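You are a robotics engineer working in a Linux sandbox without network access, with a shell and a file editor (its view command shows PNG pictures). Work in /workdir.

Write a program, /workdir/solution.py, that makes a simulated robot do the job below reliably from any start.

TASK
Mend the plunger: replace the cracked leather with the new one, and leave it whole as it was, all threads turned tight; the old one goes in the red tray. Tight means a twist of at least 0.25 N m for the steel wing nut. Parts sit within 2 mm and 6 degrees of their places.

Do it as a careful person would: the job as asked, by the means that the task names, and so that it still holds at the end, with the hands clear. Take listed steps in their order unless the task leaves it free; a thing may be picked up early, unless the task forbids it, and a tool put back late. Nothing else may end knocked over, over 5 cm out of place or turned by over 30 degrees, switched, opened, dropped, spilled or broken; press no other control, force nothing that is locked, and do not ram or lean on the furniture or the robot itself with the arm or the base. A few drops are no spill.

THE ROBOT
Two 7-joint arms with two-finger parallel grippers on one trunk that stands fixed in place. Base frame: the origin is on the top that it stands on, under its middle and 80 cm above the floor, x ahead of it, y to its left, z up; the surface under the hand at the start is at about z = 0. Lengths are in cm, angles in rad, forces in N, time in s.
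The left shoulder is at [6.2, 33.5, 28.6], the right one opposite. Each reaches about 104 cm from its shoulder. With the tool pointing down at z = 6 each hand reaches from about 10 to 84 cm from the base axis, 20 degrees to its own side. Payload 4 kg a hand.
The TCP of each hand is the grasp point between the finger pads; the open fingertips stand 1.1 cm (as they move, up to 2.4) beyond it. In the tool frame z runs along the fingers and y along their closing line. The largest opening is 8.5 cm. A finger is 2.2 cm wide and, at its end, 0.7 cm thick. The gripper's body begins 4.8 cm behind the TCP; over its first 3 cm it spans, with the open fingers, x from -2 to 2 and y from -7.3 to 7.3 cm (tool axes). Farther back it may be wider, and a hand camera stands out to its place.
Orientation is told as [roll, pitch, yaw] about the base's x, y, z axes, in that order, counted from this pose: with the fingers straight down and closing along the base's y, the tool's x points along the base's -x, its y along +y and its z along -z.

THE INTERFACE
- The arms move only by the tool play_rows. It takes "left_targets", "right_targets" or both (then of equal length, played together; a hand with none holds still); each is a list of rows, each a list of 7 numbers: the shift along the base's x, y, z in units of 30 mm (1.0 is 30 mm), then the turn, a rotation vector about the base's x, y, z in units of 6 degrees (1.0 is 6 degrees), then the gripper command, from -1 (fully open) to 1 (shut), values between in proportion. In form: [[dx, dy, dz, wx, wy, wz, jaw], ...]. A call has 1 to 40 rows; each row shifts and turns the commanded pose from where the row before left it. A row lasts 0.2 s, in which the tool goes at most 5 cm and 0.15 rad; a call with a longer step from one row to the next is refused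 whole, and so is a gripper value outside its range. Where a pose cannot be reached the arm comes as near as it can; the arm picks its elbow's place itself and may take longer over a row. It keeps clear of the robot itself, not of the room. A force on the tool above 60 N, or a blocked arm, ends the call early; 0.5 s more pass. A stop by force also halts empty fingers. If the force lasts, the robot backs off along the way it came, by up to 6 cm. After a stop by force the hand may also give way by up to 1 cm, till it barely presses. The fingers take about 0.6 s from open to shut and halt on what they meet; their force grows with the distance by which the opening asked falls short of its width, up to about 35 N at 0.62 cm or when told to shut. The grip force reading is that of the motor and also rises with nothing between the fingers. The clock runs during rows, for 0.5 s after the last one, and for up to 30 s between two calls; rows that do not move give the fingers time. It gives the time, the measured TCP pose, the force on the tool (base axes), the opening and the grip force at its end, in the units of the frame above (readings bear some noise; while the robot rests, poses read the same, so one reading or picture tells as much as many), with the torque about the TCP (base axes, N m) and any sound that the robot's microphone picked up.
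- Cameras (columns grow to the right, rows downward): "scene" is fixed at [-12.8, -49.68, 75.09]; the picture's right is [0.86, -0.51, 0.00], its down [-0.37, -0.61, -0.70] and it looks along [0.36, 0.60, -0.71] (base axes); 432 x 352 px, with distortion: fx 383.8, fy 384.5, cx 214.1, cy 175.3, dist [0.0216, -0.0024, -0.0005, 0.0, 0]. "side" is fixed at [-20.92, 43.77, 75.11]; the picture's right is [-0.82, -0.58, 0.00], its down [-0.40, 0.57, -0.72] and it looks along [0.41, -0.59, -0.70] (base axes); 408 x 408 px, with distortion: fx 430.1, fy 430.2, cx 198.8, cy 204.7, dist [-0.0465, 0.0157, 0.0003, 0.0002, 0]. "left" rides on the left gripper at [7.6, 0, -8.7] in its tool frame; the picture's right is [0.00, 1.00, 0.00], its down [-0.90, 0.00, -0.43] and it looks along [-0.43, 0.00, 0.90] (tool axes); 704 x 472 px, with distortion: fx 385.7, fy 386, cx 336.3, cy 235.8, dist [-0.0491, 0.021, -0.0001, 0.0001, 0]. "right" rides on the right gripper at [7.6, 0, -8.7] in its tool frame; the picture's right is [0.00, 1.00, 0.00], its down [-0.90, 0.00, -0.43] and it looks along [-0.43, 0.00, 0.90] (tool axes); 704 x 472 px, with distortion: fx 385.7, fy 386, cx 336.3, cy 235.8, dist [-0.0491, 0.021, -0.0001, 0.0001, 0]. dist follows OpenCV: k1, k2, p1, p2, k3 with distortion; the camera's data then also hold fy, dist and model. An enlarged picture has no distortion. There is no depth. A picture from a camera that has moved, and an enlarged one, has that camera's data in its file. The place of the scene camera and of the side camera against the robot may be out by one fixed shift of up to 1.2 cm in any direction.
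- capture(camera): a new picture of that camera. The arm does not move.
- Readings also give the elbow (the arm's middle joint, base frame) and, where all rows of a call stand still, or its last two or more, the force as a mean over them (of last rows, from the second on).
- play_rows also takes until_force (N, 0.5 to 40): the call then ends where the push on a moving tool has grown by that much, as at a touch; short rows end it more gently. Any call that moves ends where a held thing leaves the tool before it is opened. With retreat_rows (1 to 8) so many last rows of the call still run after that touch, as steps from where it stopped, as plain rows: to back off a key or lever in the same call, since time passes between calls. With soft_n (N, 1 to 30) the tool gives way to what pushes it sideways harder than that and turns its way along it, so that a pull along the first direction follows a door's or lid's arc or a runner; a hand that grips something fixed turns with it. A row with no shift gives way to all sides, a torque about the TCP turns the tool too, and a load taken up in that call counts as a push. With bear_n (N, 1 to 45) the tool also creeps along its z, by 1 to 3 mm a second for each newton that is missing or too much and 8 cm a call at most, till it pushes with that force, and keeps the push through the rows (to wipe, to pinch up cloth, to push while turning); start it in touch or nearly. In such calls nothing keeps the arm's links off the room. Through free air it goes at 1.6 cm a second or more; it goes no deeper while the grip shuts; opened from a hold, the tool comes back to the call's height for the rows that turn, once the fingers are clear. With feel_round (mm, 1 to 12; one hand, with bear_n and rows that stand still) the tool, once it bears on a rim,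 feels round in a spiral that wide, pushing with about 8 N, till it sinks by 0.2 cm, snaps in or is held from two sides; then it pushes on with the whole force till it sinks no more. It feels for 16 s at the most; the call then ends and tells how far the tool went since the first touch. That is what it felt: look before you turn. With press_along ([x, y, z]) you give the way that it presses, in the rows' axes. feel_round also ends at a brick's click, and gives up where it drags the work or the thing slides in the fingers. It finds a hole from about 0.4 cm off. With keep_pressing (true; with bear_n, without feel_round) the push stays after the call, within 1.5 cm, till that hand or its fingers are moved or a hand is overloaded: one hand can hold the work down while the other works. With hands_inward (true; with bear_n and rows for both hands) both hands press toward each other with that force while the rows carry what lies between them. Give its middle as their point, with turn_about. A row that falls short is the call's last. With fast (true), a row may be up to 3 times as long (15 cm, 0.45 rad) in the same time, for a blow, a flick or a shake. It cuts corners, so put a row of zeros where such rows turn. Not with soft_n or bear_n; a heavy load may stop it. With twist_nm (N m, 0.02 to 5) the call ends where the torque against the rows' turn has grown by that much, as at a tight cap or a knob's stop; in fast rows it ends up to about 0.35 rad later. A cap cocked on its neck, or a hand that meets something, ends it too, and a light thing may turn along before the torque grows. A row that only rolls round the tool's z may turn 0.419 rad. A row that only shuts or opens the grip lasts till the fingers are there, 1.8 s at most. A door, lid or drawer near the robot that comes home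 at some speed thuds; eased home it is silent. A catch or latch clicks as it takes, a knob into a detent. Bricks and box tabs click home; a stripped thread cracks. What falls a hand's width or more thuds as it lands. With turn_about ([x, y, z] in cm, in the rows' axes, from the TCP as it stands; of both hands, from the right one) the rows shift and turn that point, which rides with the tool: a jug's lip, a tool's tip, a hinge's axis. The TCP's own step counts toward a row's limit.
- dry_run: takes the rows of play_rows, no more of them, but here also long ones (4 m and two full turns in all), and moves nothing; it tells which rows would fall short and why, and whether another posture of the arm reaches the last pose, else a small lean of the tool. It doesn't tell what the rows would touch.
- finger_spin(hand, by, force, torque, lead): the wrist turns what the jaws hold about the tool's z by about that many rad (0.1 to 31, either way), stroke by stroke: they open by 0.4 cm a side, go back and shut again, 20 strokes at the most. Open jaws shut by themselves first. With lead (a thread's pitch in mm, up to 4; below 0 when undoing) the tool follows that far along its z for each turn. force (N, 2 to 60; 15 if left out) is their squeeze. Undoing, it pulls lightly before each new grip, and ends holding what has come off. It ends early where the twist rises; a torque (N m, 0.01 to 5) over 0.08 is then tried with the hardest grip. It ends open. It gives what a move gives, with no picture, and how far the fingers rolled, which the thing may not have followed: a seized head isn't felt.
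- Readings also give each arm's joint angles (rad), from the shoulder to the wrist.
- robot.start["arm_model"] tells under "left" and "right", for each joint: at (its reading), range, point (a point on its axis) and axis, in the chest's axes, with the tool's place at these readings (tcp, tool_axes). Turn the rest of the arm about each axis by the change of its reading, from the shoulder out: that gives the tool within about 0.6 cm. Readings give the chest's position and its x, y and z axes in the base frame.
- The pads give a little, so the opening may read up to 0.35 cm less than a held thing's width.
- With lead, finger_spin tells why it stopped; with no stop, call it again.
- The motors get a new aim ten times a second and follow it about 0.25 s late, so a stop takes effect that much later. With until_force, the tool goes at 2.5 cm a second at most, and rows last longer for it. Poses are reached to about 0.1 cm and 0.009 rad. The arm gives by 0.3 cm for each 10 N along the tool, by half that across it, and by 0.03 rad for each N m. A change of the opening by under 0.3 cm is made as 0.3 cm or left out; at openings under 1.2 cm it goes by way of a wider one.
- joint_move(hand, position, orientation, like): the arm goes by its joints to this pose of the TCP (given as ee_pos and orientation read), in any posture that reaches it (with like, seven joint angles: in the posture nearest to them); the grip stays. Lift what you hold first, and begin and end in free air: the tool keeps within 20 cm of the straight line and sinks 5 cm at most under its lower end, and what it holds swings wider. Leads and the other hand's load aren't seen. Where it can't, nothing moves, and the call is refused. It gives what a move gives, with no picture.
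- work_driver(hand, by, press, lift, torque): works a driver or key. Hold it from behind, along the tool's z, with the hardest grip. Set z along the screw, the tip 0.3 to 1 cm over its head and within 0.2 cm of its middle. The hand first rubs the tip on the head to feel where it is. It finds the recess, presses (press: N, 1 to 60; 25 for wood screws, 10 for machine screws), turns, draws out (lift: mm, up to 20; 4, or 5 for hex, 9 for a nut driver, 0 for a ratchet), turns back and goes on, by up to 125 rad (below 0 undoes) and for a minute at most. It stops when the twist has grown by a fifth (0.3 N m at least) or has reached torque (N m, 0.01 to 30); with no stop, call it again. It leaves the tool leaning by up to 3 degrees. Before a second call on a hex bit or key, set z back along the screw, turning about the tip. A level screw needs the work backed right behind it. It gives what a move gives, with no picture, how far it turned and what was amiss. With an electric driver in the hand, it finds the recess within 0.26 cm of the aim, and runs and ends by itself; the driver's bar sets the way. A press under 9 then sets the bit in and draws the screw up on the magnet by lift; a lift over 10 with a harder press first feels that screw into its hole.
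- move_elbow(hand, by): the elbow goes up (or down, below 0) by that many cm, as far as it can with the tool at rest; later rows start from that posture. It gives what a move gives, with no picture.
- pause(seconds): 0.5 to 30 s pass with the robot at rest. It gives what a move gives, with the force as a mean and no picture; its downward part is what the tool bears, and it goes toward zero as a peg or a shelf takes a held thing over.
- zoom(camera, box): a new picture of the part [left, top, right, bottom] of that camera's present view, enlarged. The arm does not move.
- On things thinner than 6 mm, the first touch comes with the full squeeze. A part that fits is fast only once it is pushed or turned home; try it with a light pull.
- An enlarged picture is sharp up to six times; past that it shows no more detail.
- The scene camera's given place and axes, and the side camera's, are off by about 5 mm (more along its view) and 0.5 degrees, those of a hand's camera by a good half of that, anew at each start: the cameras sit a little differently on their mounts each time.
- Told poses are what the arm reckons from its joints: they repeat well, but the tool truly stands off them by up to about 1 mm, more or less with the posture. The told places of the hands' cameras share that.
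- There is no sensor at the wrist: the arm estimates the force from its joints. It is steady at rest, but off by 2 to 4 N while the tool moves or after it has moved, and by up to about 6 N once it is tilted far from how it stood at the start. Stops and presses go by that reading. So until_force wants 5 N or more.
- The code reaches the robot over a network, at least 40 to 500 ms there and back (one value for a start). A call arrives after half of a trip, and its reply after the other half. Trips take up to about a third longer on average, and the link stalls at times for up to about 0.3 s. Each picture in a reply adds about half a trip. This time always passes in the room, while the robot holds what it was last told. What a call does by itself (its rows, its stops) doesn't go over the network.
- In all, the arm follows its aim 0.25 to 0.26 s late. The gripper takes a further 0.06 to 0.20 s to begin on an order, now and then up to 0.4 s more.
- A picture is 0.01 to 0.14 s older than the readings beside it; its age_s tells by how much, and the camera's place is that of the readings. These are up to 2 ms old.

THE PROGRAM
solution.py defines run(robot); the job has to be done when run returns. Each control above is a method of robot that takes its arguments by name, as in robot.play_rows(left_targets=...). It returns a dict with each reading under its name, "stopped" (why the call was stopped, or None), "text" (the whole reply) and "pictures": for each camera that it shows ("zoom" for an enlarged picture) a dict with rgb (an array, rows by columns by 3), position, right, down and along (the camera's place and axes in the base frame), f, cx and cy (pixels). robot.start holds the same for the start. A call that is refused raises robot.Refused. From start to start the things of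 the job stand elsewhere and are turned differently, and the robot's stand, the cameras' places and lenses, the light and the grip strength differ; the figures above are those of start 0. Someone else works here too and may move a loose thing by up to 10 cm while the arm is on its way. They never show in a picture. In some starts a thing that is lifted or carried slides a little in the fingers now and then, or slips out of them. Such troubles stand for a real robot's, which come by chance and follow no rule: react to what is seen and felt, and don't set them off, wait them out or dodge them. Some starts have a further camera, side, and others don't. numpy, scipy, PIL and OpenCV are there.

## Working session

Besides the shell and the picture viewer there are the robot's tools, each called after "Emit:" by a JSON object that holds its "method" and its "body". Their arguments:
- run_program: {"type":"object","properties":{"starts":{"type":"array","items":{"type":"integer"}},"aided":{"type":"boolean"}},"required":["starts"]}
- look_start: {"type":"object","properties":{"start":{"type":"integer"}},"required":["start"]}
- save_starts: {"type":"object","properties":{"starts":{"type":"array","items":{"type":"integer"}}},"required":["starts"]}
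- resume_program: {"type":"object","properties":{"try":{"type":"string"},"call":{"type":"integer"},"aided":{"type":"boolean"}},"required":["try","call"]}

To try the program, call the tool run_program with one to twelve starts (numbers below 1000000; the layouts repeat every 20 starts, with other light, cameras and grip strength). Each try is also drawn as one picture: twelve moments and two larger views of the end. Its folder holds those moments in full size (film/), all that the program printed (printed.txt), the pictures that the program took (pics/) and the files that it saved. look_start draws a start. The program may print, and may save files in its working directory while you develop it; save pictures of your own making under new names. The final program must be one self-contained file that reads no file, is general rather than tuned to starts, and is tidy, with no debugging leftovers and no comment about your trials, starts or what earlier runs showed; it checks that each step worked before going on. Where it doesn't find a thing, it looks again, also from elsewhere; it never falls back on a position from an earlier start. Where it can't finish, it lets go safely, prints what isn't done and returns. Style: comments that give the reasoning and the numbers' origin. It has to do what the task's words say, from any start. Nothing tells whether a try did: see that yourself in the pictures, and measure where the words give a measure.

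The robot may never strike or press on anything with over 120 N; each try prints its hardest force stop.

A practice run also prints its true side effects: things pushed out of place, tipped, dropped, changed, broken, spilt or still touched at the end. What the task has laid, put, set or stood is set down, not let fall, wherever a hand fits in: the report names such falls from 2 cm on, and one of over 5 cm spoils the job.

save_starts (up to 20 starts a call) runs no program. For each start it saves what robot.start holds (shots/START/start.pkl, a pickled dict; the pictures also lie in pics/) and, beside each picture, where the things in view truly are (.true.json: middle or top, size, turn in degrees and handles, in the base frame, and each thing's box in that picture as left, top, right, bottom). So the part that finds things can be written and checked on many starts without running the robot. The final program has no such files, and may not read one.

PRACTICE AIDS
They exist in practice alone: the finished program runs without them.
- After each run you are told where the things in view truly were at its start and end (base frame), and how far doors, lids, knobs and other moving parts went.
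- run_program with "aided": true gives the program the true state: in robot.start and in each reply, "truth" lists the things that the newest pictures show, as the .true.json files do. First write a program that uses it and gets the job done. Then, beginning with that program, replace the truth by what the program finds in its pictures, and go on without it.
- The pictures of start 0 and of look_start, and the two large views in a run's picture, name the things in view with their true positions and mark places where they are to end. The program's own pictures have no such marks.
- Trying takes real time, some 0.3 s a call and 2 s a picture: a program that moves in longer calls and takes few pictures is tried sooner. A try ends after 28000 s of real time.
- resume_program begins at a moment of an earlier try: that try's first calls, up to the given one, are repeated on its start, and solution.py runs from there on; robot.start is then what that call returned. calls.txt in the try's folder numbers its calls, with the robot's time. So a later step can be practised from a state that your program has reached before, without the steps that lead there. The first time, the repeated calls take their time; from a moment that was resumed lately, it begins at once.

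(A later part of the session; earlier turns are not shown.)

```bash
cd /workdir && sed -n 400,803p dev/p5_job.py
```

```text
    def take(self, part):
        """Takes the part, looking again from above it and once more with the fingers round it."""
        for _ in range(4):
            planned, options = part.place, list(self.grasps(part))
            if not self.on_rod(part) and (not options or part.misses % 4 == 3):
                return self.drag(part)
            way, (hover, grasp), grip, bite = self.choose(options, 7.0)
            self.follow(way, grip.opening)
            part.place = self.inspect(part, planned)
            if part.place is None:
                raise Trouble(f"the {part.name} is no longer where it was")
            shift = part.place.middle - planned.middle
            wings = 1 if part.shape.round else abs(part.place.R[:, 0] @ planned.R[:, 0])
            if np.linalg.norm(shift) < 0.5 and min(part.place.axis @ planned.axis, wings) > np.cos(np.radians(4)):
                break
        else:
            raise Trouble(f"the {part.name} does not stay in one place")
        # Its lowest point tells best how far down the fingers may go.
        shift[2] = part.place.bottom - planned.bottom
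        hover, grasp, planned = hover.at(hover.p + shift), grasp.at(grasp.p + shift), part.place
        self.move(grasp.toward(hover, 4.5 / np.linalg.norm(hover.p - grasp.p)))
        if self.move(grasp, step=0.5, until_force=8) and self.arm.pose.p[2] > grasp.p[2] + 0.25:
            part.place = None
            raise Trouble(f"a finger met something on its way down to the {part.name}")
        part.place = self.inspect(part, planned)
        if part.place is None or apart(part.place.middle, planned.middle) > 0.5:
            raise Trouble(f"the {part.name} was moved while the hand came down")
        self.centre(grasp.p + part.place.middle - planned.middle, within=0.15)
        if grip is NUT_WING_TIPS and bite < 0.45:
            # A wing that lies on the bench shows only 3 mm of its tip: the fingertips have to sweep the bench.
            self.move(grip.width + 0.7, self.arm.aim.up(-0.5), step=0.1, until_force=6)
        self.move(grip.squeeze)
        on_rod, place = self.on_rod(part), part.place
        self.hold(part, grip)
        overhang = 3.4 - apart(place.points, self.axis).min()
        if place.middle[2] < 5 and overhang > 0:        # it has to come out from under the leather's seat
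            self.move(self.arm.aim.at(self.arm.aim.p + spin(bearing(place.middle - self.axis)) @ [overhang, 0, 0.8]))
        self.lift(ROD_TOP + 1.2 if on_rod else place.bottom + 4)

    def drag(self, part):
        """Where the fingers cannot get round a part, their shut tips draw it 3 cm toward open bench,
        or toward the middle of the tray: from behind it where there is room, else bearing lightly on it."""
        place, obstacles, options = part.place, self.obstacles(but=part), []
        goal = self.tray.p if self.is_in_tray(part) else self.bare_spots(place.middle)[0]
        dice = np.random.default_rng(part.misses)
        for veer, yaw, pitch in grid(around(90, 30), YAWS[::2], around(40, 20)):
            way = spin(bearing(goal - place.middle) + veer)[:, 0]
            for behind in (((place.middle - place.points) @ way).max() + 1.5, 0):
                pose = Pose.leaning(place.middle - behind * way, yaw, 0, pitch)
                low = place.bottom + 0.3 if behind else place.middle[2]
                pose = pose.up(low - pose.tips(0.0)[:, 2].min())
                pull = way * (behind + 3 - place.shape.size * bool(behind))
                room = min(self.clearance(p, 0.0, obstacles)[0] for p in (pose, pose.at(pose.p + pull)))
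                if comfortable(pose) and room > 0.1:
                    cost = abs(veer) / 45 + abs(pitch) / 20 + strain(pose) - min(room, 1.5) + 3 * (not behind) \
                        + part.misses * dice.random()
                    options.append((cost, [pose.up(8), pose, pose.at(pose.p + pull)], pull, behind))
        way, (_, pose, _), pull, behind = self.choose(options, 0.0)
        self.follow(way, 0.0)
        part.place, part.fell, part.misses = None, True, part.misses + 1
        self.move(pose.up(3.5))
        touched = self.move(pose.up(0 if behind else -1), step=0.4, until_force=6)
        self.move(self.arm.aim.at(self.arm.aim.p + pull), step=0.4, **{"bear_n": 6} if touched else {"until_force": 12})
        self.arm.aim = self.arm.pose
        self.move(self.arm.aim.at(self.arm.aim.p - 0.2 * pull), self.arm.aim.level(17))

    def hold(self, part, grip):
        """Checks by the opening that the jaws have the part: the pads give by up to 0.35 cm, a
        leather by 0.3 cm more, and empty jaws go to what was asked."""
        pose, place, part.place = self.arm.pose, part.place, None
        if not max(grip.width - 0.75, grip.squeeze + 0.2) < self.arm.opening < grip.width + 0.4:
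            part.fell = True
            self.move(grip.opening)
            raise Trouble(f"the jaws did not close on the {part.name} as they should")
        self.held, self.grip, self.held_at, part.misses = part, grip, self.arm.opening, 0
        self.in_hand = Placed(part.shape, (place.p - pose.p) @ pose.R, pose.R.T @ place.R)

    def lift(self, bottom):
        self.move(self.arm.aim.up(bottom - self.carried().bottom), step=1.0)
        self.inspect_hand()

    def release(self, opening):
        """Opens, draws back and rises clear of the part, and returns where it should now be."""
        part, expected = self.held, self.carried()
        self.held, part.fell = None, False
        back = self.arm.aim.at(self.arm.aim.p - 3 * self.arm.aim.R[:, 2] * (expected.bottom < 3))
        self.move(opening, back, back.level(max(self.arm.aim.p[2] + 7.5, 11)), step=1.5)
        return expected

    def placing(self, point, yaw, tilt=0):
        """The tool's pose that has the held part over the point with its lowest edge at that
        height: upright, or with so much of its tilt left."""
        top = Pose([0, 0, 0], yaw).R @ self.upward(self.held, self.grip, self.in_hand.R)
        lean = swing(top, UP)
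        pose = Pose([0, 0, 0], yaw, lean * max(0, 1 - np.radians(tilt) / (np.linalg.norm(lean) + 1e-9)))
        part = self.carried(pose)
        return pose.at(point - [*part.middle[:2], part.bottom])

    def setting(self, point, yaw, tilt):
        """The same for a point on the bench, which a leaning hand's fingertips may meet first."""
        pose = self.placing(point, yaw, tilt)
        return pose.up(max(0, point[2] + 0.05 - pose.tips(self.held_at)[:, 2].min()))

    def hover_over(self, points, opening):
        """Carries the held part over one of the points, high enough for the camera to see past it.
        A part that was taken lying is stood up, or so nearly that it tips onto its foot; where
        the arm cannot lean that far, it is left nearer to standing for the next time."""
        obstacles, options = self.obstacles(), []
        skew = angle_between(self.upward(self.held, self.grip, self.in_hand.R), -UP)
        for index, yaw, tilt in grid(range(len(points)), YAWS, np.arange(0, skew + 10, 10)):
            point = points[int(index)]
            pose = self.setting(point, yaw, tilt)
            room, to_clutter = self.clearance(pose, opening, obstacles) if comfortable(pose) else (0, 0)
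            if room > 0.1:
                cost = tilt / 8 + 4 * (tilt > 35) + index / 2 + abs(yaw - self.arm.aim.yaw) / 150 + strain(pose) \
                    - min(room, 1.5) - 2 * min(to_clutter, 1.0)
                options.append((cost, [pose.up(11), pose], point, yaw, tilt))
        way, _, *chosen = self.choose(options, self.arm.asked)
        self.follow(way)
        return chosen

    def set_down(self, point, yaw, tilt, opening):
        """Lowers the held part till it touches, and looks where it stands."""
        part = self.held
        self.move(self.setting(point, yaw, tilt).up(4.5))
        self.inspect_hand()
        pose = self.setting(point, yaw, tilt)
        self.move(pose.up(4.5))
        if self.move(pose.up(-0.3), step=0.4, until_force=6) and self.arm.pose.p[2] > pose.p[2] + 0.9:
            raise Trouble(f"something is in the way of the {part.name}")
        expected = self.release(opening)
        part.place = self.inspect(part, expected) if tilt < 15 else None
        if part.place is None:
            part.place, part.fell = self.inspect_fallen(part, expected.middle, 1.6), True

    def free_room(self):
        """For each cell, how far round it the bench is known to be bare."""
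        taken = ~self.bench.bare
        for part in self.parts:
            if part.place is not None:
                taken |= apart(self.bench.cells, part.place.middle) < part.shape.size
        return self.bench.distance_to(taken)

    def bare_spots(self, near):
        """Roomy places 6 cm apart where the hand can come straight down, the best one near that point first."""
        cells, room, spots = self.bench.cells, self.free_room(), []
        handy = (apart(cells, SHOULDER) > 27) & (apart(cells, [0, 0, 0]) > 12) \
            & (apart(cells, self.axis) > 8) & (cells[..., 0] > 5) & (cells[..., 0] < FAR_SIDE - 8)
        while len(spots) < 6 and (handy.any() or not spots):
            worth = np.where(handy, np.minimum(room, 5) - 0.1 * apart(cells, near), -np.inf)
            spots.append(cells[np.unravel_index(worth.argmax(), worth.shape)])
            handy &= (apart(cells, spots[-1]) > 6) & (room > 3.5)
        return spots

    def park(self):
        """Sets the held part on bare bench near the plunger, looking at that place again on arrival."""
        for _ in range(3):
            spot, yaw, tilt = self.hover_over(self.bare_spots(self.axis), self.grip.opening)
            self.survey()
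            if self.bench.look_up(self.free_room(), spot) > 2.8:        # wider than any of the parts' feet
                return self.set_down(spot, yaw, tilt, self.grip.opening)
        raise Trouble(f"there is no bare place for the {self.held.name}")

    def discard(self):
        """Sets the cracked leather in the middle of the tray, looking for the tray again on arrival."""
        for _ in range(3):
            point, yaw, tilt = self.hover_over([self.tray.p + UP * TRAY_FLOOR], 6.6)
            self.find_tray()
            if apart(self.tray.p, point) < 0.5 and apart(self.carried().middle, point) < 1:
                return self.set_down(self.tray.p + UP * TRAY_FLOOR, yaw, tilt, 6.6)
        raise Trouble("the tray does not stay in one place")

    # ------------------------------------------------------------ onto the rod

    def mountings(self):
        """Ways to hold the part upright beside the rod's end and on its seat, with their costs."""
        obstacles = self.obstacles(but=self.held)
        for yaw in YAWS if angle_between(self.in_hand.axis, -UP) < STEEPEST else []:
            seated = self.placing(self.axis + UP * (NUT_START if self.held is self.nut else self.held.seat), yaw)
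            beside = self.placing(self.axis + UP * (ROD_TOP + 2) + spin(yaw) @ [4.5, 0, 0], yaw)
            room = min(self.clearance(pose, self.grip.opening, obstacles)[0] for pose in (seated, beside))
            if room > 0.1 and comfortable(seated) and comfortable(beside):
                post = self.clearance(seated, self.grip.opening, (np.array(ROBOT), *obstacles[1:]))[0]
                yield abs(yaw - self.arm.aim.yaw) / 150 + strain(seated) - min(post, 2.5), [beside, seated], yaw

    def aim_at_rod(self, options):
        """Brings the held part to 4.5 cm beside the rod's end, where the camera sees both, and
        measures that end.  The errors of arm and camera are then the same for part and rod."""
        way, _, yaw = self.choose(options, self.arm.asked)
        self.follow(way)
        expected = self.axis + UP * ROD_TOP
        view = self.arm.look(expected, 2.5)
        middles = expected + ROD_END.middle + grid(around(0.3, 0.03), around(0.3, 0.03), [0])
        found = fit(view, next(search(view, ROD_END, middles, [np.eye(3)], 0.03)), (0.05, 0.05, 0), 0)
        # Glare may drown the brass end; the axis as measured at the outset is good to about 1 mm.
        return (found.p if found.score > 0.35 else expected), yaw

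    def thread_on(self, end, yaw):
        """Gets the held part's hole over the rod's end.  Play and chamfer forgive about 1.3 mm;
        after a miss it is measured again and tried a little to one side after another."""
        for offset in [(0, 0, 0)] * 2 + [spin(a) @ [0.13, 0, 0] for a in (0, 180, 90, 270)]:
            self.inspect_hand()
            self.move(self.placing(end + UP * 0.5, yaw), step=1.5)
            self.inspect_hand()
            self.move(self.placing(end + offset + UP * 0.25, yaw))
            self.centre(end + offset, self.in_hand.p)
            self.move(self.arm.aim.up(-0.8), step=0.2, until_force=6)
            if self.inspect_hand().p[2] < ROD_TOP - 0.3:
                return
            self.move(self.arm.aim.up(1.0))
        raise Trouble(f"the {self.held.name} does not go over the rod")

    def mount(self):
        """Puts the held part on the rod and lowers it till it rests."""
        part, options = self.held, list(self.mountings())
        if not options:
            return self.park()              # to stand it up and take it anew
        self.thread_on(*self.aim_at_rod(options))
        rests = (NUT_START if part is self.nut else part.seat) + 0.25
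        for force in (6, 10, 14):
            self.move(self.arm.aim.up(part.seat - 0.4 - self.carried().p[2]), step=0.3, until_force=force)
            if self.inspect_hand().p[2] < rests:
                break
            # It binds: give way to the side force, at the arm's 0.15 cm for 10 N.
            self.move(self.arm.aim.at(self.arm.aim.p + 0.015 * self.arm.force * [1, 1, 0] + UP * 0.2))
        else:
            self.lift(ROD_TOP + 1.2)
            raise Trouble(f"the {part.name} binds on the rod")
        self.release(self.grip.opening)
        part.place = self.inspect_rod(part)

    # ------------------------------------------------------------ the thread

    def reach_for_nut(self):
        """Brings the open fingers round the nut on the rod, square to its wings and 3 mm above its underside."""
        low, _ = self.stroke
        for _ in range(3):
            wings = bearing(self.nut.place.R[:, 0])
            self.go(Pose(self.axis + UP * (ROD_TOP + 5), low + (wings - low) % 180), NUT_HUB.opening)
            self.nut.place = self.inspect_rod(self.nut)
            if self.nut.place is None:
                raise Trouble("the wing nut is not on the rod")
            if abs(self.nut.place.R[:, 0] @ self.arm.pose.R[:, 1]) < 0.25:
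                break
        grasp = self.arm.aim.level(self.nut.place.p[2] + 0.3 + fingertip(NUT_HUB.width))
        if self.move(grasp, step=0.5, until_force=8):
            raise Trouble("a finger met something on its way down to the wing nut")
        self.centre(self.axis)

    def unscrew(self):
        """Half a turn at a time; after each, a pull of 3.5 mm (about 10 N) tells whether it is free."""
        self.reach_for_nut()
        (low, high), pose, back = self.stroke, self.arm.aim, []
        start = self.nut.place
        for _ in range(24):                 # twice what the 9 mm of thread need
            top = Pose(pose.p + UP * PITCH * (high - pose.yaw) / 360, high)
            self.move(*back, NUT_HUB.squeeze, top, top.up(0.35), step=0.2, rest=2)
            if self.arm.pose.p[2] - top.p[2] > 0.22 and self.arm.force[2] > -7:
                self.nut.place = Placed(NUT, [*start.p[:2], self.arm.pose.p[2] - 0.3 - fingertip(NUT_HUB.width)],
                                        spin(high))
                self.hold(self.nut, NUT_HUB)
                return self.lift(ROD_TOP + 1.2)
            pose = Pose(top.p, low)
            back = [top, NUT_HUB.opening, pose]
        self.nut.place = None
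        self.move(NUT_HUB.opening)
        raise Trouble("the wing nut does not come off")

    def screw_down(self):
        """Turns the nut home.  At 45 degrees a second, the stop at the first rise of the twist comes
        soon enough; from there it goes in steps of 3 degrees (up to 0.3 N m), reading the twist at rest."""
        self.reach_for_nut()
        (low, high), pose, idle = self.stroke, self.arm.aim, [self.arm.twist]
        centre, lowest = pose.p, NUT_SEAT + 0.3 + fingertip(NUT_HUB.width)
        turned = careful = twist = 0
        while twist < TIGHT:
            if turned > 24 * 180:
                raise Trouble("the wing nut does not draw tight")
            if turned == 0 or self.arm.aim.yaw < low + 2:
                self.move(NUT_HUB.opening, Pose(centre, high if turned else pose.yaw), NUT_HUB.squeeze)
                idle.append(self.arm.twist)         # with no load yet: the reading's zero
            yaw = max(low, self.arm.aim.yaw - (3 if careful else 180))
            turned += max(1, self.arm.aim.yaw - yaw)
            centre = np.r_[centre[:2], max(lowest, pose.p[2] - PITCH * turned / 360)]
            stopped = self.move(Pose(centre, yaw), roll=9, **({"rest": 1} if careful else {"twist_nm": 0.3}))
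            twist = self.arm.twist - np.median(idle)
            # The wings have up to 70 degrees of play between the fingers.
            careful = 24 if stopped or twist > 0.3 else max(0, careful - 1)
        self.move(NUT_HUB.opening, self.arm.aim.level(ROD_TOP + 5), step=1.5)
        self.nut.place = self.inspect_rod(self.nut)
        return twist

    # ------------------------------------------------------------ the steps

    def is_parked(self, part):
        return apart(part.place.middle, self.axis) > 6 and not self.is_in_tray(part)

    def is_in_tray(self, part):
        inside = np.abs((part.place.points - self.tray.p) @ self.tray.R)
        return (inside.max(0) < [5.5, 5.0, 7.0]).all()

    def is_discarded(self, part):
        return self.is_in_tray(part) and not part.fell

    def is_mounted(self, part):
        rests = ROD_TOP - 0.4 if part is self.nut else part.seat + 0.2
        return self.on_rod(part) and part.place.p[2] < rests and part.place.tilt < 6 and not part.fell

    def recover(self):
        """Gets the hand up into free air after a trouble, so that it can look and start again."""
        for _ in range(2):
            try:
                return self.move(self.arm.aim.level(max(self.arm.aim.p[2], 17)), step=1.5)
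            except Trouble as why:
                print(f"Trouble: {why}")

    def bring(self, part, put, done):
        """Finds, takes and puts the part, until a look shows that it is where it belongs."""
        for _ in range(16):
            try:
                if self.held is None:
                    if part.place is None:
                        self.find(part)
                    if done(part):
                        return
                    self.unscrew() if part is self.nut and self.on_rod(part) else self.take(part)
                if self.held:
                    put()
            except Trouble as why:
                print(f"Trouble: {why}")
                part.misses += self.held is None
                self.recover()
        raise GiveUp(f"the {part.name} could not be brought to its place")

    def fasten(self):
        for _ in range(4):
            self.bring(self.nut, self.mount, self.is_mounted)
            try:
                twist = self.screw_down()
                if self.nut.place and self.nut.place.p[2] < NUT_SEAT + 0.15:
                    return print(f"The wing nut is seated and was turned with {twist:.2f} N m.")
                self.nut.fell = self.nut.place is not None      # tight too soon: take it off and start it anew
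            except Trouble as why:
                print(f"Trouble: {why}")
                self.nut.place = None
                self.arm.move(NUT_HUB.opening)
                self.recover()
        raise GiveUp("the wing nut could not be tightened")

    def prepare(self):
        """The left hand makes room.  Everything is found before anything is taken apart."""
        left, aside, shoulder = Arm(self.robot, "left"), np.array([36, 42, HIGH]), SHOULDER * [1, -1, 1]
        # It turns with its arm, so that its last joint stays as it is.
        yaw = left.aim.yaw + bearing(aside - shoulder) - bearing(left.aim.p - shoulder)
        left.move(left.aim.level(max(left.aim.p[2], HIGH)), Pose(aside, yaw))
        if left.pose.p[1] < 30:
            raise GiveUp("the left hand cannot make room")
        self.move(0.0, self.arm.aim.level(max(self.arm.aim.p[2], HIGH)), Pose([24, -10, HIGH], -180), OVERLOOKS[0])
        self.survey()
        self.find_plunger()
        self.go(OVERLOOKS[0], 0.0)
        self.find_tray()
        self.find(self.new)

    def check_tray(self):
        """Withdraws to an overlook and makes sure that the cracked leather still lies in the tray."""
        self.go(OVERLOOKS[0], 0.0)
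        self.find_tray()
        self.old.place = self.inspect(self.old, self.old.place)
        self.bring(self.old, self.discard, self.is_discarded)
        self.go(OVERLOOKS[0], 0.0)

    def let_go(self):
        """Leaves things safe: what is held is set down, and the hand rises."""
        try:
            if self.held:
                self.park()
        except (Trouble, GiveUp):
            if self.held:
                self.arm.move(self.arm.aim.up(-self.carried().bottom), step=0.4, until_force=6)
                self.arm.move(self.grip.opening)
        self.held = None
        self.recover()


def run(robot):
    job = Job(robot)
    steps = [("find the things", job.prepare),
             ("take off the wing nut", lambda: job.bring(job.nut, job.park, job.is_parked)),
             ("take off the spreader", lambda: job.bring(job.spreader, job.park, job.is_parked)),
             ("put the cracked leather in the tray", lambda: job.bring(job.old, job.discard, job.is_discarded)),
             ("put on the new leather", lambda: job.bring(job.new, job.mount, job.is_mounted)),
             ("put on the spreader", lambda: job.bring(job.spreader, job.mount, job.is_mounted)),
             ("put on the wing nut and tighten it", job.fasten),
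             ("check the tray and withdraw", job.check_tray)]
    for index, (_, step) in enumerate(steps):
        try:
            step()
        except (Trouble, GiveUp) as why:
            job.let_go()
            print(f"Stopped: {why}. Not done: " + "; ".join(name for name, _ in steps[index:]) + ".")
            return
    print("The plunger is mended and the cracked leather lies in the red tray.")
```

```bash
cd /workdir && cat dev/x_resume.py dev/offjob.py dev/ed.py dev/build.py; ls dev runs; cat dev/harness.py 2>/dev/null
```

```text
def _resume(robot,run,yaw):
    import re
    first=_pk.load(open(f'/workdir/runs/{run}/calls.pkl','rb'))[0][2]
    for pic in first['pictures'].values(): pic['rgb']=cv2.imdecode(pic['rgb'],1)
    now=robot.start; robot.start=first; job=Job(robot); robot.start=now
    job.arm.aim=Pose([0,0,0],yaw); job.arm.read(now); job.arm.aim=job.arm.pose; job.arm.asked=job.arm.opening
    for l in open(f'/workdir/runs/{run}/steps.txt'):
        if l.startswith('   plunger'):
            a=[np.array(x.split(),float) for x in re.findall(r'\[([^\]]*)\]',l)]
            job.axis,job.arm.mount=a[0],np.r_[a[1],np.radians(a[2])]; job.stroke=eval(l[l.rindex('('):]); _log(l.rstrip())
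    # the bench as first seen
    c=_pk.load(open(f'/workdir/runs/{run}/calls.pkl','rb'))
    for i,(n,k,r) in enumerate(c[:30]):
        if 'right_ee_pos' in r: last=r
        if n=='zoom' and k['box'][2]-k['box'][0]>690:
            pic=r['pictures']['zoom']; pic['rgb']=cv2.imdecode(pic['rgb'],1)
            job.bench.update(View(pic,Pose.from_axes(last['right_ee_pos'],Rotation.from_euler('xyz',last['right_orientation']).as_matrix()@FINGERS_DOWN,-180),last['right_opening'],job.arm.mount),[Placed(PLUNGER_BULK,job.axis)])
    for part in (job.old,job.spreader): part.place=Placed(part.shape,job.axis+UP*part.seat)
    job.recover(); job.go(OVERLOOKS[0],0.0); job.find_tray(); job.find(job.new)
    return job
def _drop(job,part,where,yaw=None,tilt=0):
    job.go(job.placing(np.array(where,float),job.arm.aim.yaw if yaw is None else yaw,tilt),job.arm.asked)
    job.arm.move(job.grip.opening+.5); job.arm.move(job.arm.aim,rest=6)
    job.held=None; part.fell=True; _log('=== dropped',part.name,'at',where); job.recover()
def _until_held(job,part,tries=10):
    for _ in range(tries):
        try:
            if job.held:
                if angle_between(job.in_hand.axis,-UP)<STEEPEST or part is job.old: return
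                job.park()
            if part.place is None: job.find(part)
            job.unscrew() if part is job.nut and job.on_rod(part) else job.take(part)
        except Trouble as why:
            print('Trouble:',why); part.misses+=job.held is None; job.recover()
    raise GiveUp('test')
def _drops(job,order,seed,lo,hi):
    rng=np.random.default_rng(seed)
    for name in order:
        part=getattr(job,name)
        if name=='old' and job.on_rod(job.spreader): job.bring(job.spreader,job.park,job.is_parked)
        _until_held(job,part)
        _drop(job,part,job.axis+spin(rng.uniform(-70,100))@[rng.uniform(lo,hi),0,12.4])
        t0=len(_CALLS); _until_held(job,part); print('=== recovered',name,'in',len(_CALLS)-t0,'calls')
        if order.count(name)!=len(order): job.bring(part,job.park,job.is_parked)
exec(open('/workdir/dev/off.py').read().split("if __name__")[0])
class FakeRobot:
    class Refused(Exception): pass
    def __init__(s,start): s.start=start
    def dry_run(s,**k): return {'text':'every row is in reach'}
def make_job(run,first=None):
    c=load(first or run); axis,m=mount_of(run); job=Job(FakeRobot(c[0][2])); job.axis=axis; job.arm.mount=m
    for i,(n,k,r) in enumerate(c[:30]):
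        if n=='zoom' and k['box'][2]-k['box'][0]>690: v=V(c,i,m); job.bench.update(v,[Placed(PLUNGER_BULK,axis)])
    for part in (job.old,job.spreader): part.place=Placed(part.shape,axis+UP*part.seat)
    job.tray=Placed(TRAY,axis+[-1.5,15,0],spin(90)); job.arm.aim=job.arm.pose=OVERLOOKS[0]; job.choose_stroke()
    return job
def lying(shape,xy,yaw,tilt,roll,z=0):
    R=spin(yaw)@turn(np.radians([tilt,0,0]))@spin(roll); p=Placed.about(shape,np.array([*xy,0.]),R); return Placed(shape,p.p+UP*(z-p.bottom),R)
def show(job,part,n=6):
    t=time.time(); o=sorted(job.grasps(part),key=lambda o:o[0]); print(len(o),'options',round(time.time()-t,1),'s')
    for c,(h,p),g,b in o[:n]: print('  %.1f'%c,g.width,'yaw %.0f'%p.yaw,'lean',np.degrees(p.lean[:2]).round(0),'bite %.2f'%b,'skew %.0f'%angle_between(part.place.axis@p.R,-UP),'cam' if (part.place.axis@p.R)[0]>0 else '')
    return o
def sub(p,a,b,n=1):
    s=open(p).read(); assert s.count(a)>=1,(p,a[:60]); open(p,'w').write(s.replace(a,b) if n==0 else s.replace(a,b,n))
def between(p,a,b,new):
    s=open(p).read(); i=s.index(a); j=s.index(b,i) if b else len(s); open(p,'w').write(s[:i]+new+s[j:])
P1,P2,P3,P4,P5=[f'/workdir/dev/{n}.py' for n in('p1_geometry','p2_things','p3_vision','p4_arm','p5_job')]
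"""python dev/build.py [final | dev [extra.py] [run N]]"""
import sys
s=''.join(open(f'/workdir/dev/{n}.py').read() for n in('p1_geometry','p2_things','p3_vision','p4_arm','p5_job'))
a=sys.argv[1:]
if a[0]=='dev':
    t=open('/workdir/dev/tail.py').read(); a=a[1:]
    if a and a[0].endswith('.py'): t+=open(a.pop(0)).read()
    if a: t=t.replace('#REPLAY',f"replay=_pk.load(open('/workdir/runs/{a[0]}/calls.pkl','rb'))[:{int(a[1])+1}]\n    for _,_,r in replay:\n        for pic in (r.get('pictures') or {{}}).values(): pic['rgb']=cv2.imdecode(pic['rgb'],1)")
    s+=t
open('/workdir/solution.py','w').write(s)
dev:
aided.py
aided2.py
base.py
build.py
dims.py
dims2.py
ed.py
lib0.py
mont.py
off.py
offjob.py
p1_geometry.py
p2_things.py
p3_vision.py
p4_arm.py
p5_job.py
t1.py
t2.py
t3.py
t4.py
t5.py
t6.py
t7.py
t8.py
t9.py
tail.py
tri.py
vis0.py
x.py
x_drop.py
x_resume.py
x_start.py

runs:
002_start0
003_start0
004_start0
005_start2
006_start2
007_start2
008_start2
009_start1
010_start1
011_start1
012_start3
012_start8
013_start0
014_start0
015_start1
016_start17
017_start17
017_start5
018_start17
019_start1
020_start1
021_start1
```

View /workdir/runs/021_start1/hand_side.png

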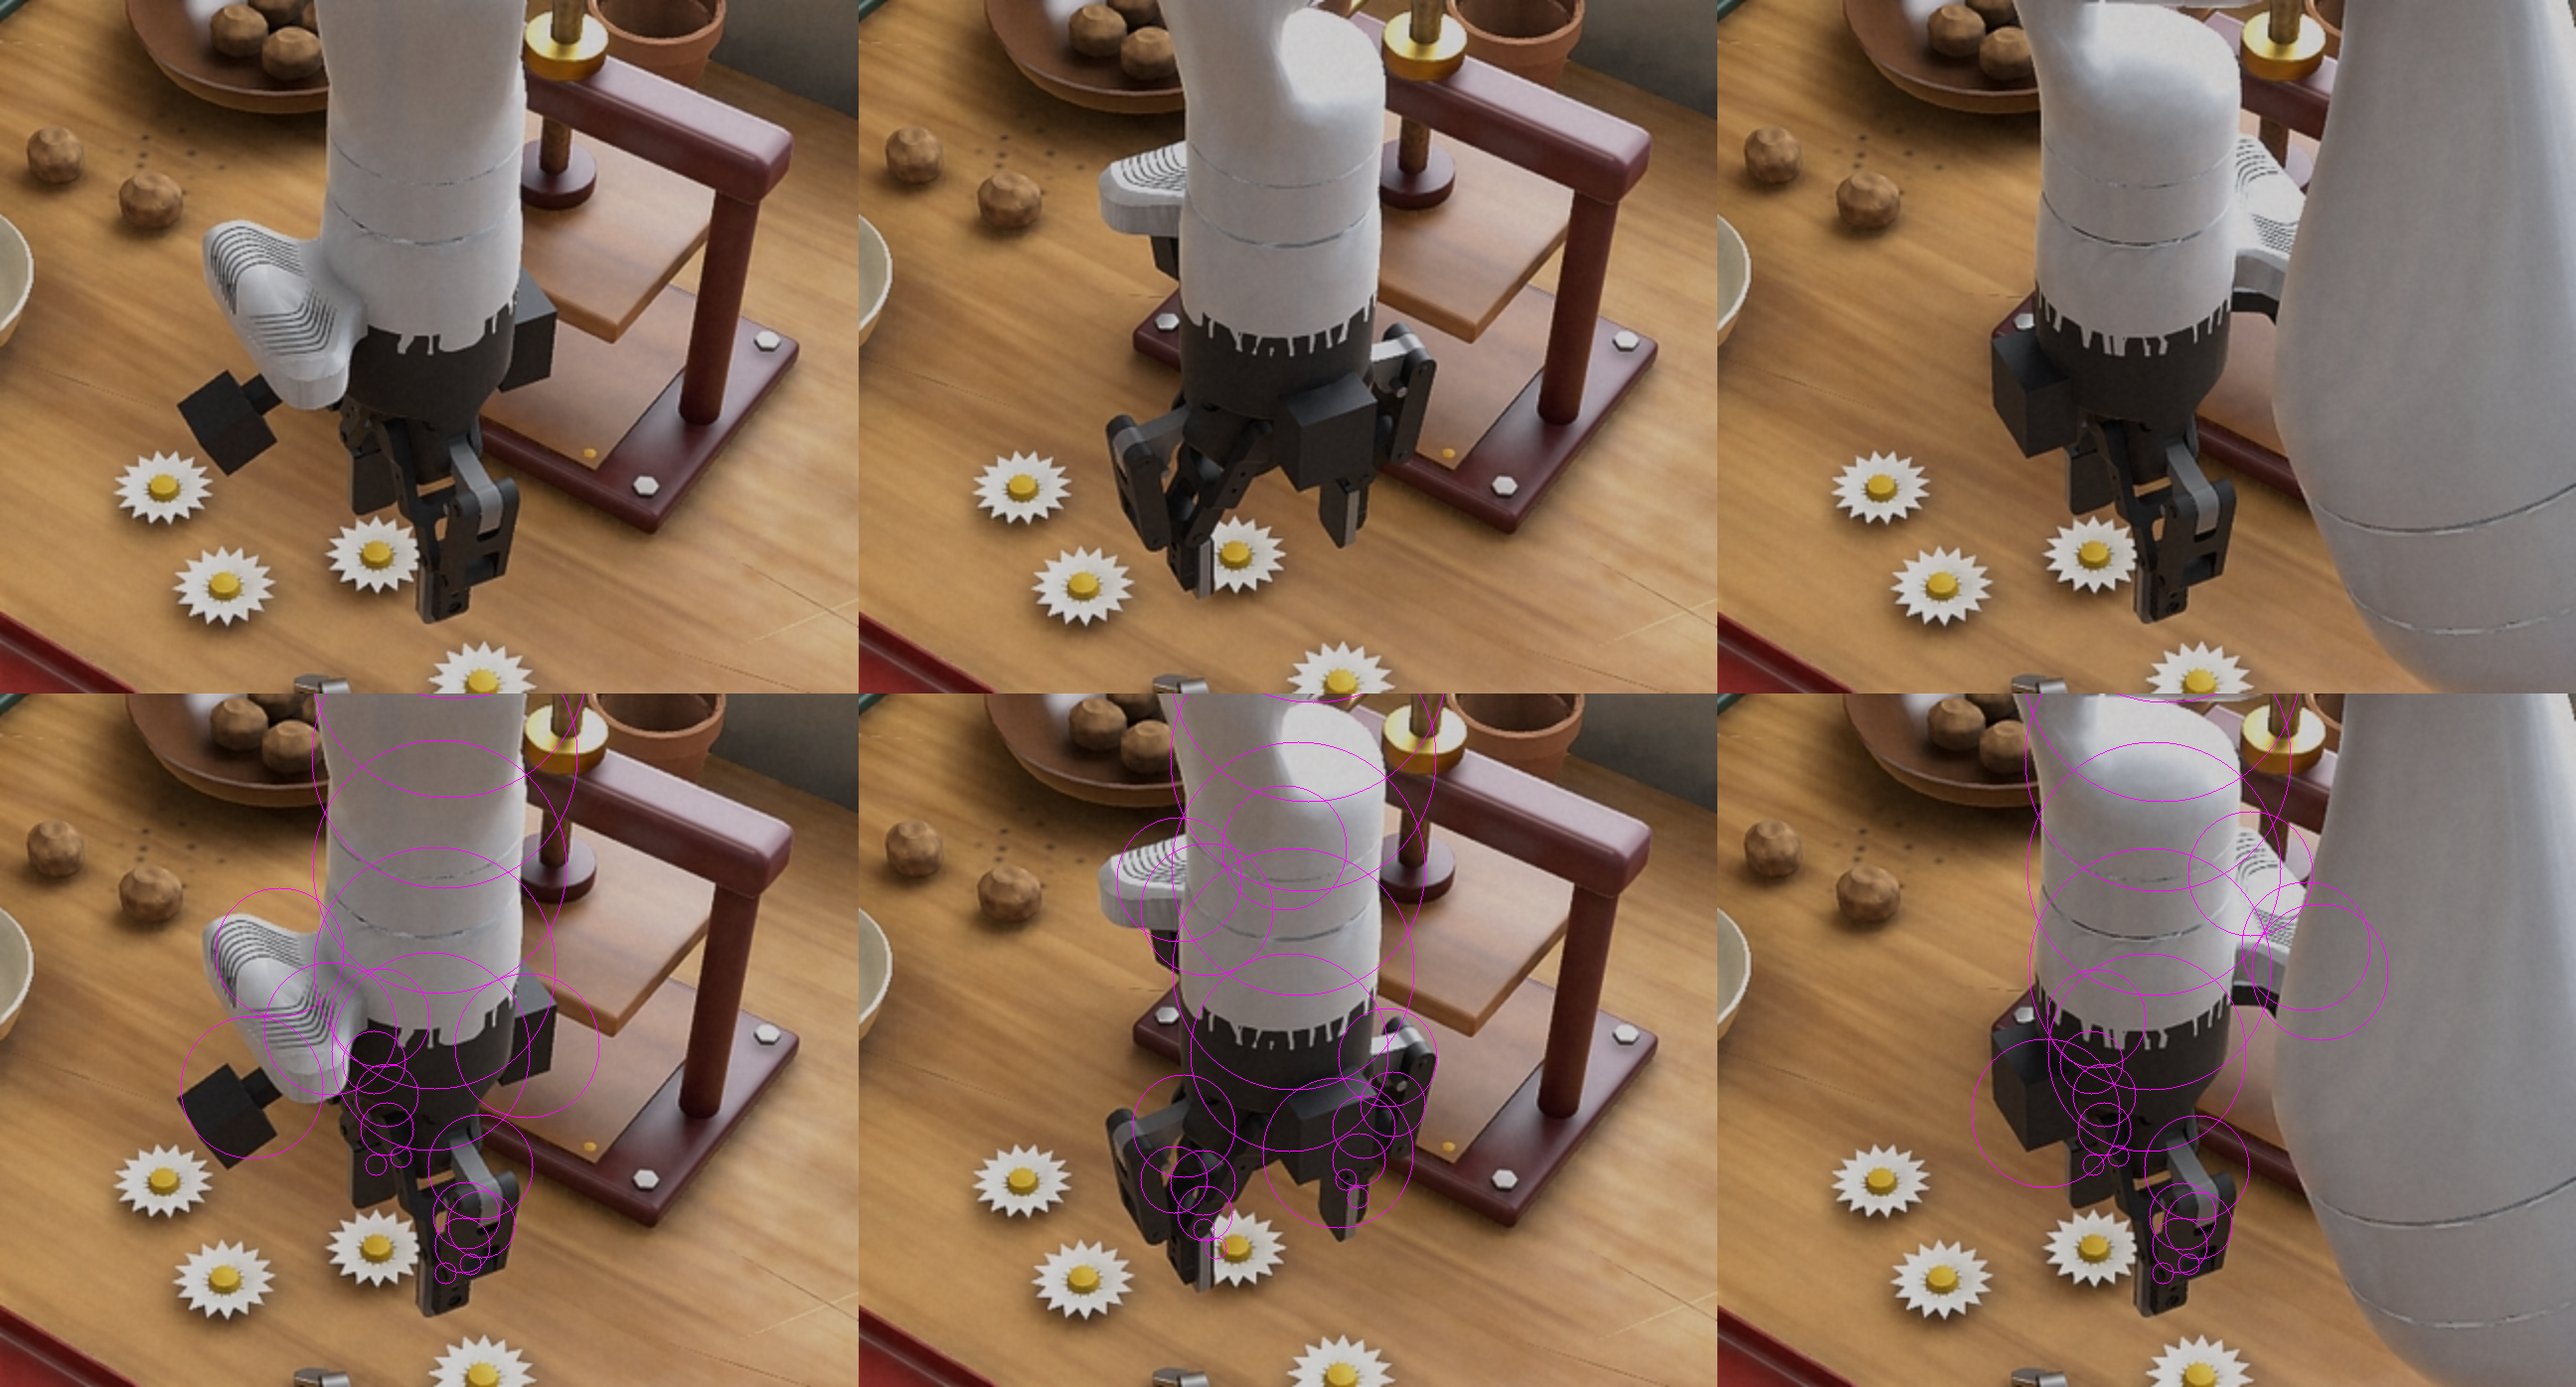

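```bash
cd /workdir && cat dev/tail.py; cat dev/off.py; ls runs/021_start1 runs/021_start1/pics | head -50; cat dev/x.py | tail -30
```

```text
# ======== development harness (not part of the final program)
import pickle as _pk, io as _io, builtins as _bi, traceback as _tb, time as _tm, sys as _sys
_OUT=_io.StringIO(); _VIEWS=[]; _CALLS=[]
np.set_printoptions(precision=2,suppress=True,linewidth=200)
def _log(*a): _bi.print(*a,file=_OUT)
def print(*a): _log('##',*a); _bi.print(*a)
class _Proxy:
    def __init__(s,robot,replay=None):
        s.r=robot; s.Refused=robot.Refused; s.replay=list(replay or []); s.start=s.replay.pop(0)[2] if replay else robot.start; s.truth=None; _CALLS.append(('start',{},s.start))
    def __getattr__(s,name):
        def call(**k):
            if s.replay:
                n,k0,r=s.replay.pop(0)
                if n!=name or repr(k0)!=repr(k): _log('REPLAY DIFFERS',len(_CALLS),n,name)
            else: r=getattr(s.r,name)(**k)
            _CALLS.append((name,k,r)); c=len(_CALLS)-1
            if name=='play_rows' and 'right_targets' in k:
                o={a:b for a,b in k.items() if 'targets' not in a}
                _log(f"{c:3d} t{r['t']} {_who()} n{len(k['right_targets'])} p{r['right_ee_pos']} o{np.degrees(r['right_orientation']).round(0)} F{r['right_force']} Tz{r['right_wrist_torque'][2]} w{r['right_opening']} g{r['right_gripper_force']}",o or '',(r['stopped'] or '')[:70],[l for l in r['text'].split('\n') if l.startswith('heard')] or '')
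            if name=='dry_run' and 'every row' not in r['text']: _log(c,'dry',r['text'][:200].replace('\n',' | '))
            if name=='zoom': s.truth=r.get('truth')
            return r
        return call
def _who():
    f=_sys._getframe(2); names=[]
    while f:
        if f.f_code.co_name in vars(Job) and f.f_code.co_name not in('move','bring','follow'): names.append(f.f_code.co_name)
        f=f.f_back
    return '<'.join(names[:2])
def _true(job,part):
    for t in job.robot.truth or []:
        if part.name.split()[0] in t['name'] and part.name.split()[-1] in t['name']: return f"TRUE {t['centre']} yaw {t['yaw']} tilt {t['tilt']}"
    return ''
def _desc(f): return 'None' if f is None else f"mid{f.middle} tilt {f.tilt:.1f} yaw {bearing(f.R[:,0]):.0f} score {f.score:.2f}"
def _wrap(name,post):
    old=getattr(Job,name)
    def new(self,*a,**k):
        r=old(self,*a,**k); post(self,r,*a); return r
    setattr(Job,name,new)
_wrap('inspect',lambda j,r,part,*a:_log(len(_CALLS)-1,'   inspect',part.name,_desc(r),'best %.2f'%max(_FITS[-3:]),_true(j,part)))
_wrap('inspect_rod',lambda j,r,part:_log(len(_CALLS)-1,'   inspect_rod',part.name,_desc(r),'best %.2f'%_FITS[-1],_true(j,part)))
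_wrap('inspect_hand',lambda j,r:_log(len(_CALLS)-1,'   in hand',j.held.name,_desc(r),'tool',j.in_hand.middle,'skew %.1f'%angle_between(j.in_hand.axis,-UP),_true(j,j.held)))
_wrap('find_plunger',lambda j,r:_log('   plunger',j.axis,j.arm.mount[:3],np.degrees(j.arm.mount[3:]),j.stroke))
_wrap('find_tray',lambda j,r:_log('   tray',_desc(j.tray)))
_wrap('inspect_fallen',lambda j,r,part,mid,reach:_log(len(_CALLS)-1,'   fallen?',part.name,mid,_desc(r),'best %.2f'%max(_FITS[-150:]),_true(j,part)))
_wrap('choose',lambda j,r,o,*a:_log('   chose of',len(o),'yaw %.0f'%r[1][1].yaw,'lean',np.degrees(r[1][1].lean[:2]).round(0),[getattr(x,'width',x) for x in r[2:]]))
_wrap('aim_at_rod',lambda j,r,*a:_log('   rod end',r[0],r[0]-j.axis,'yaw',r[1],'score %.2f'%_FITS[-1]))
_FITS=[]; _fit=fit
def fit(*a,**k):
    r=_fit(*a,**k); _FITS.append(r.score); return r
_run=run
def run(robot):
    replay=None
    #REPLAY
    p=_Proxy(robot,replay)
    try: _run(p)
    except Exception: print(_tb.format_exc())
    finally:
        open('steps.txt','w').write(_OUT.getvalue())
        for n,k,r in _CALLS:
            for pic in (r.get('pictures') or {}).values():
                if pic['rgb'].ndim==3: pic['rgb']=cv2.imencode('.png',pic['rgb'])[1].ravel()
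        _pk.dump(_CALLS,open('calls.pkl','wb'))
"""offline helpers on calls.pkl"""
import sys,pickle,time
exec(''.join(open(f'/workdir/dev/{n}.py').read() for n in('p1_geometry','p2_things','p3_vision','p4_arm','p5_job')))
np.set_printoptions(precision=2,suppress=True,linewidth=170)
def load(run):
    c=pickle.load(open(f'/workdir/runs/{run}/calls.pkl','rb'))
    for _,_,r in c:
        for pic in (r.get('pictures') or {}).values(): pic['rgb']=cv2.imdecode(pic['rgb'],1)
    return c
def mount_of(run):
    import re
    for l in open(f'/workdir/runs/{run}/steps.txt'):
        if l.startswith('   plunger'):
            a=[np.array(x.split(),float) for x in re.findall(r'\[([^\]]*)\]',l)]
            return a[0],np.r_[a[1],np.radians(a[2])]
    return None,np.zeros(6)
def V(c,i,m=np.zeros(6)):
    j=i
    while 'right_ee_pos' not in c[j][2]: j-=1
    r=c[j][2]; pics=c[i][2]['pictures']
    return View(pics.get('zoom') or pics['right'],Pose.from_axes(r['right_ee_pos'],Rotation.from_euler('xyz',r['right_orientation']).as_matrix()@FINGERS_DOWN,-120),r['right_opening'],m)
def draw(v,things=(),others=(),label=None):
    im=cv2.copyMakeBorder(v.rgb[:,:,::-1].copy(),0,60,0,60,0)[:470,:700].copy()
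    for t in things:
        for u in v.project(t.points[v.sees(t.points,(t,*others))]): cv2.circle(im,(int(u[0]*16),int(u[1]*16)),20,(255,0,255),-1,cv2.LINE_AA,4)
    if label: cv2.putText(im,str(label),(4,20),0,.7,(255,255,0),2)
    return im
def sheet(ims,out,cols=3,w=None):
    ims=list(ims)
    if w: ims=[cv2.resize(i,(w,w*470//700),interpolation=cv2.INTER_AREA) for i in ims]
    while len(ims)%cols: ims.append(ims[0]*0)
    cv2.imwrite(out,np.vstack([np.hstack(ims[i:i+cols]) for i in range(0,len(ims),cols)]))
def truth(c,i,n):
    for t in c[i][2].get('truth') or []:
        if n in t['name']: return t
if __name__=='__main__':
    c=load(sys.argv[1]); sheet([draw(V(c,int(i)),label=i) for i in sys.argv[4:]],'/workdir/pics/m1.png',int(sys.argv[2]),int(sys.argv[3]))
runs/021_start1:
calls.pkl
calls.txt
film
film.png
hand_side.png
pics
printed.txt
solution.py
steps.txt

runs/021_start1/pics:
151_zoom.json
151_zoom.png
152_zoom.json
152_zoom.png
153_zoom.json
153_zoom.png
157_scene.json
157_scene.png
158_zoom.json
158_zoom.png
161_scene.json
161_scene.png
162_zoom.json
162_zoom.png
165_scene.json
165_scene.png
166_zoom.json
166_zoom.png
                job.park()
            if part.place is None: job.find(part)
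            job.unscrew() if part is job.nut and job.on_rod(part) else job.take(part)
        except Trouble as why:
            print('Trouble:',why); part.misses+=job.held is None; job.recover()
    raise GiveUp('test')
def _drops(job,order,seed,lo,hi):
    rng=np.random.default_rng(seed)
    for name in order:
        part=getattr(job,name)
        if name=='old' and job.on_rod(job.spreader): job.bring(job.spreader,job.park,job.is_parked)
        _until_held(job,part)
        _drop(job,part,job.axis+spin(rng.uniform(-70,100))@[rng.uniform(lo,hi),0,12.4])
        t0=len(_CALLS); _until_held(job,part); print('=== recovered',name,'in',len(_CALLS)-t0,'calls')
        if order.count(name)!=len(order): job.bring(part,job.park,job.is_parked)
def _run(robot):
    job=_resume(robot,'015_start1',-45)
    out=[]
    for yaw in (-30,-120,-210):
        job.go(Pose([24,-2,14],yaw),6.2)
        pose=job.arm.pose; pic=robot.start['pictures']['scene'] if 'scene' in robot.start.get('pictures',{}) else None
        r=robot.capture(camera='scene'); pic=r['pictures']['scene']; A=np.array([pic['right'],pic['down'],pic['along']]).T
        q=(pose.p+UP*9-pic['position'])@A; u=np.array([pic['cx'],pic['cy']])+pic['f']*q[:2]/q[2]
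        pic=robot.zoom(camera='scene',box=[int(u[0]-60),int(u[1]-60),int(u[0]+60),int(u[1]+60)])['pictures']['zoom']
        im=cv2.resize(pic['rgb'][:,:,::-1],None,fx=2,fy=2); A=np.array([pic['right'],pic['down'],pic['along']]).T; im2=im.copy()
        for b in hand_balls(6.2):
            q=(pose.p+pose.R@b[:3]-pic['position'])@A; u=2*(np.array([pic['cx'],pic['cy']])+pic['f']*q[:2]/q[2])
            cv2.circle(im2,(int(u[0]),int(u[1])),int(2*pic['f']*b[3]/q[2]),(255,0,255),1)
        out.append(np.vstack([im,im2]))
    cv2.imwrite('hand_side.png',np.hstack(out))
```

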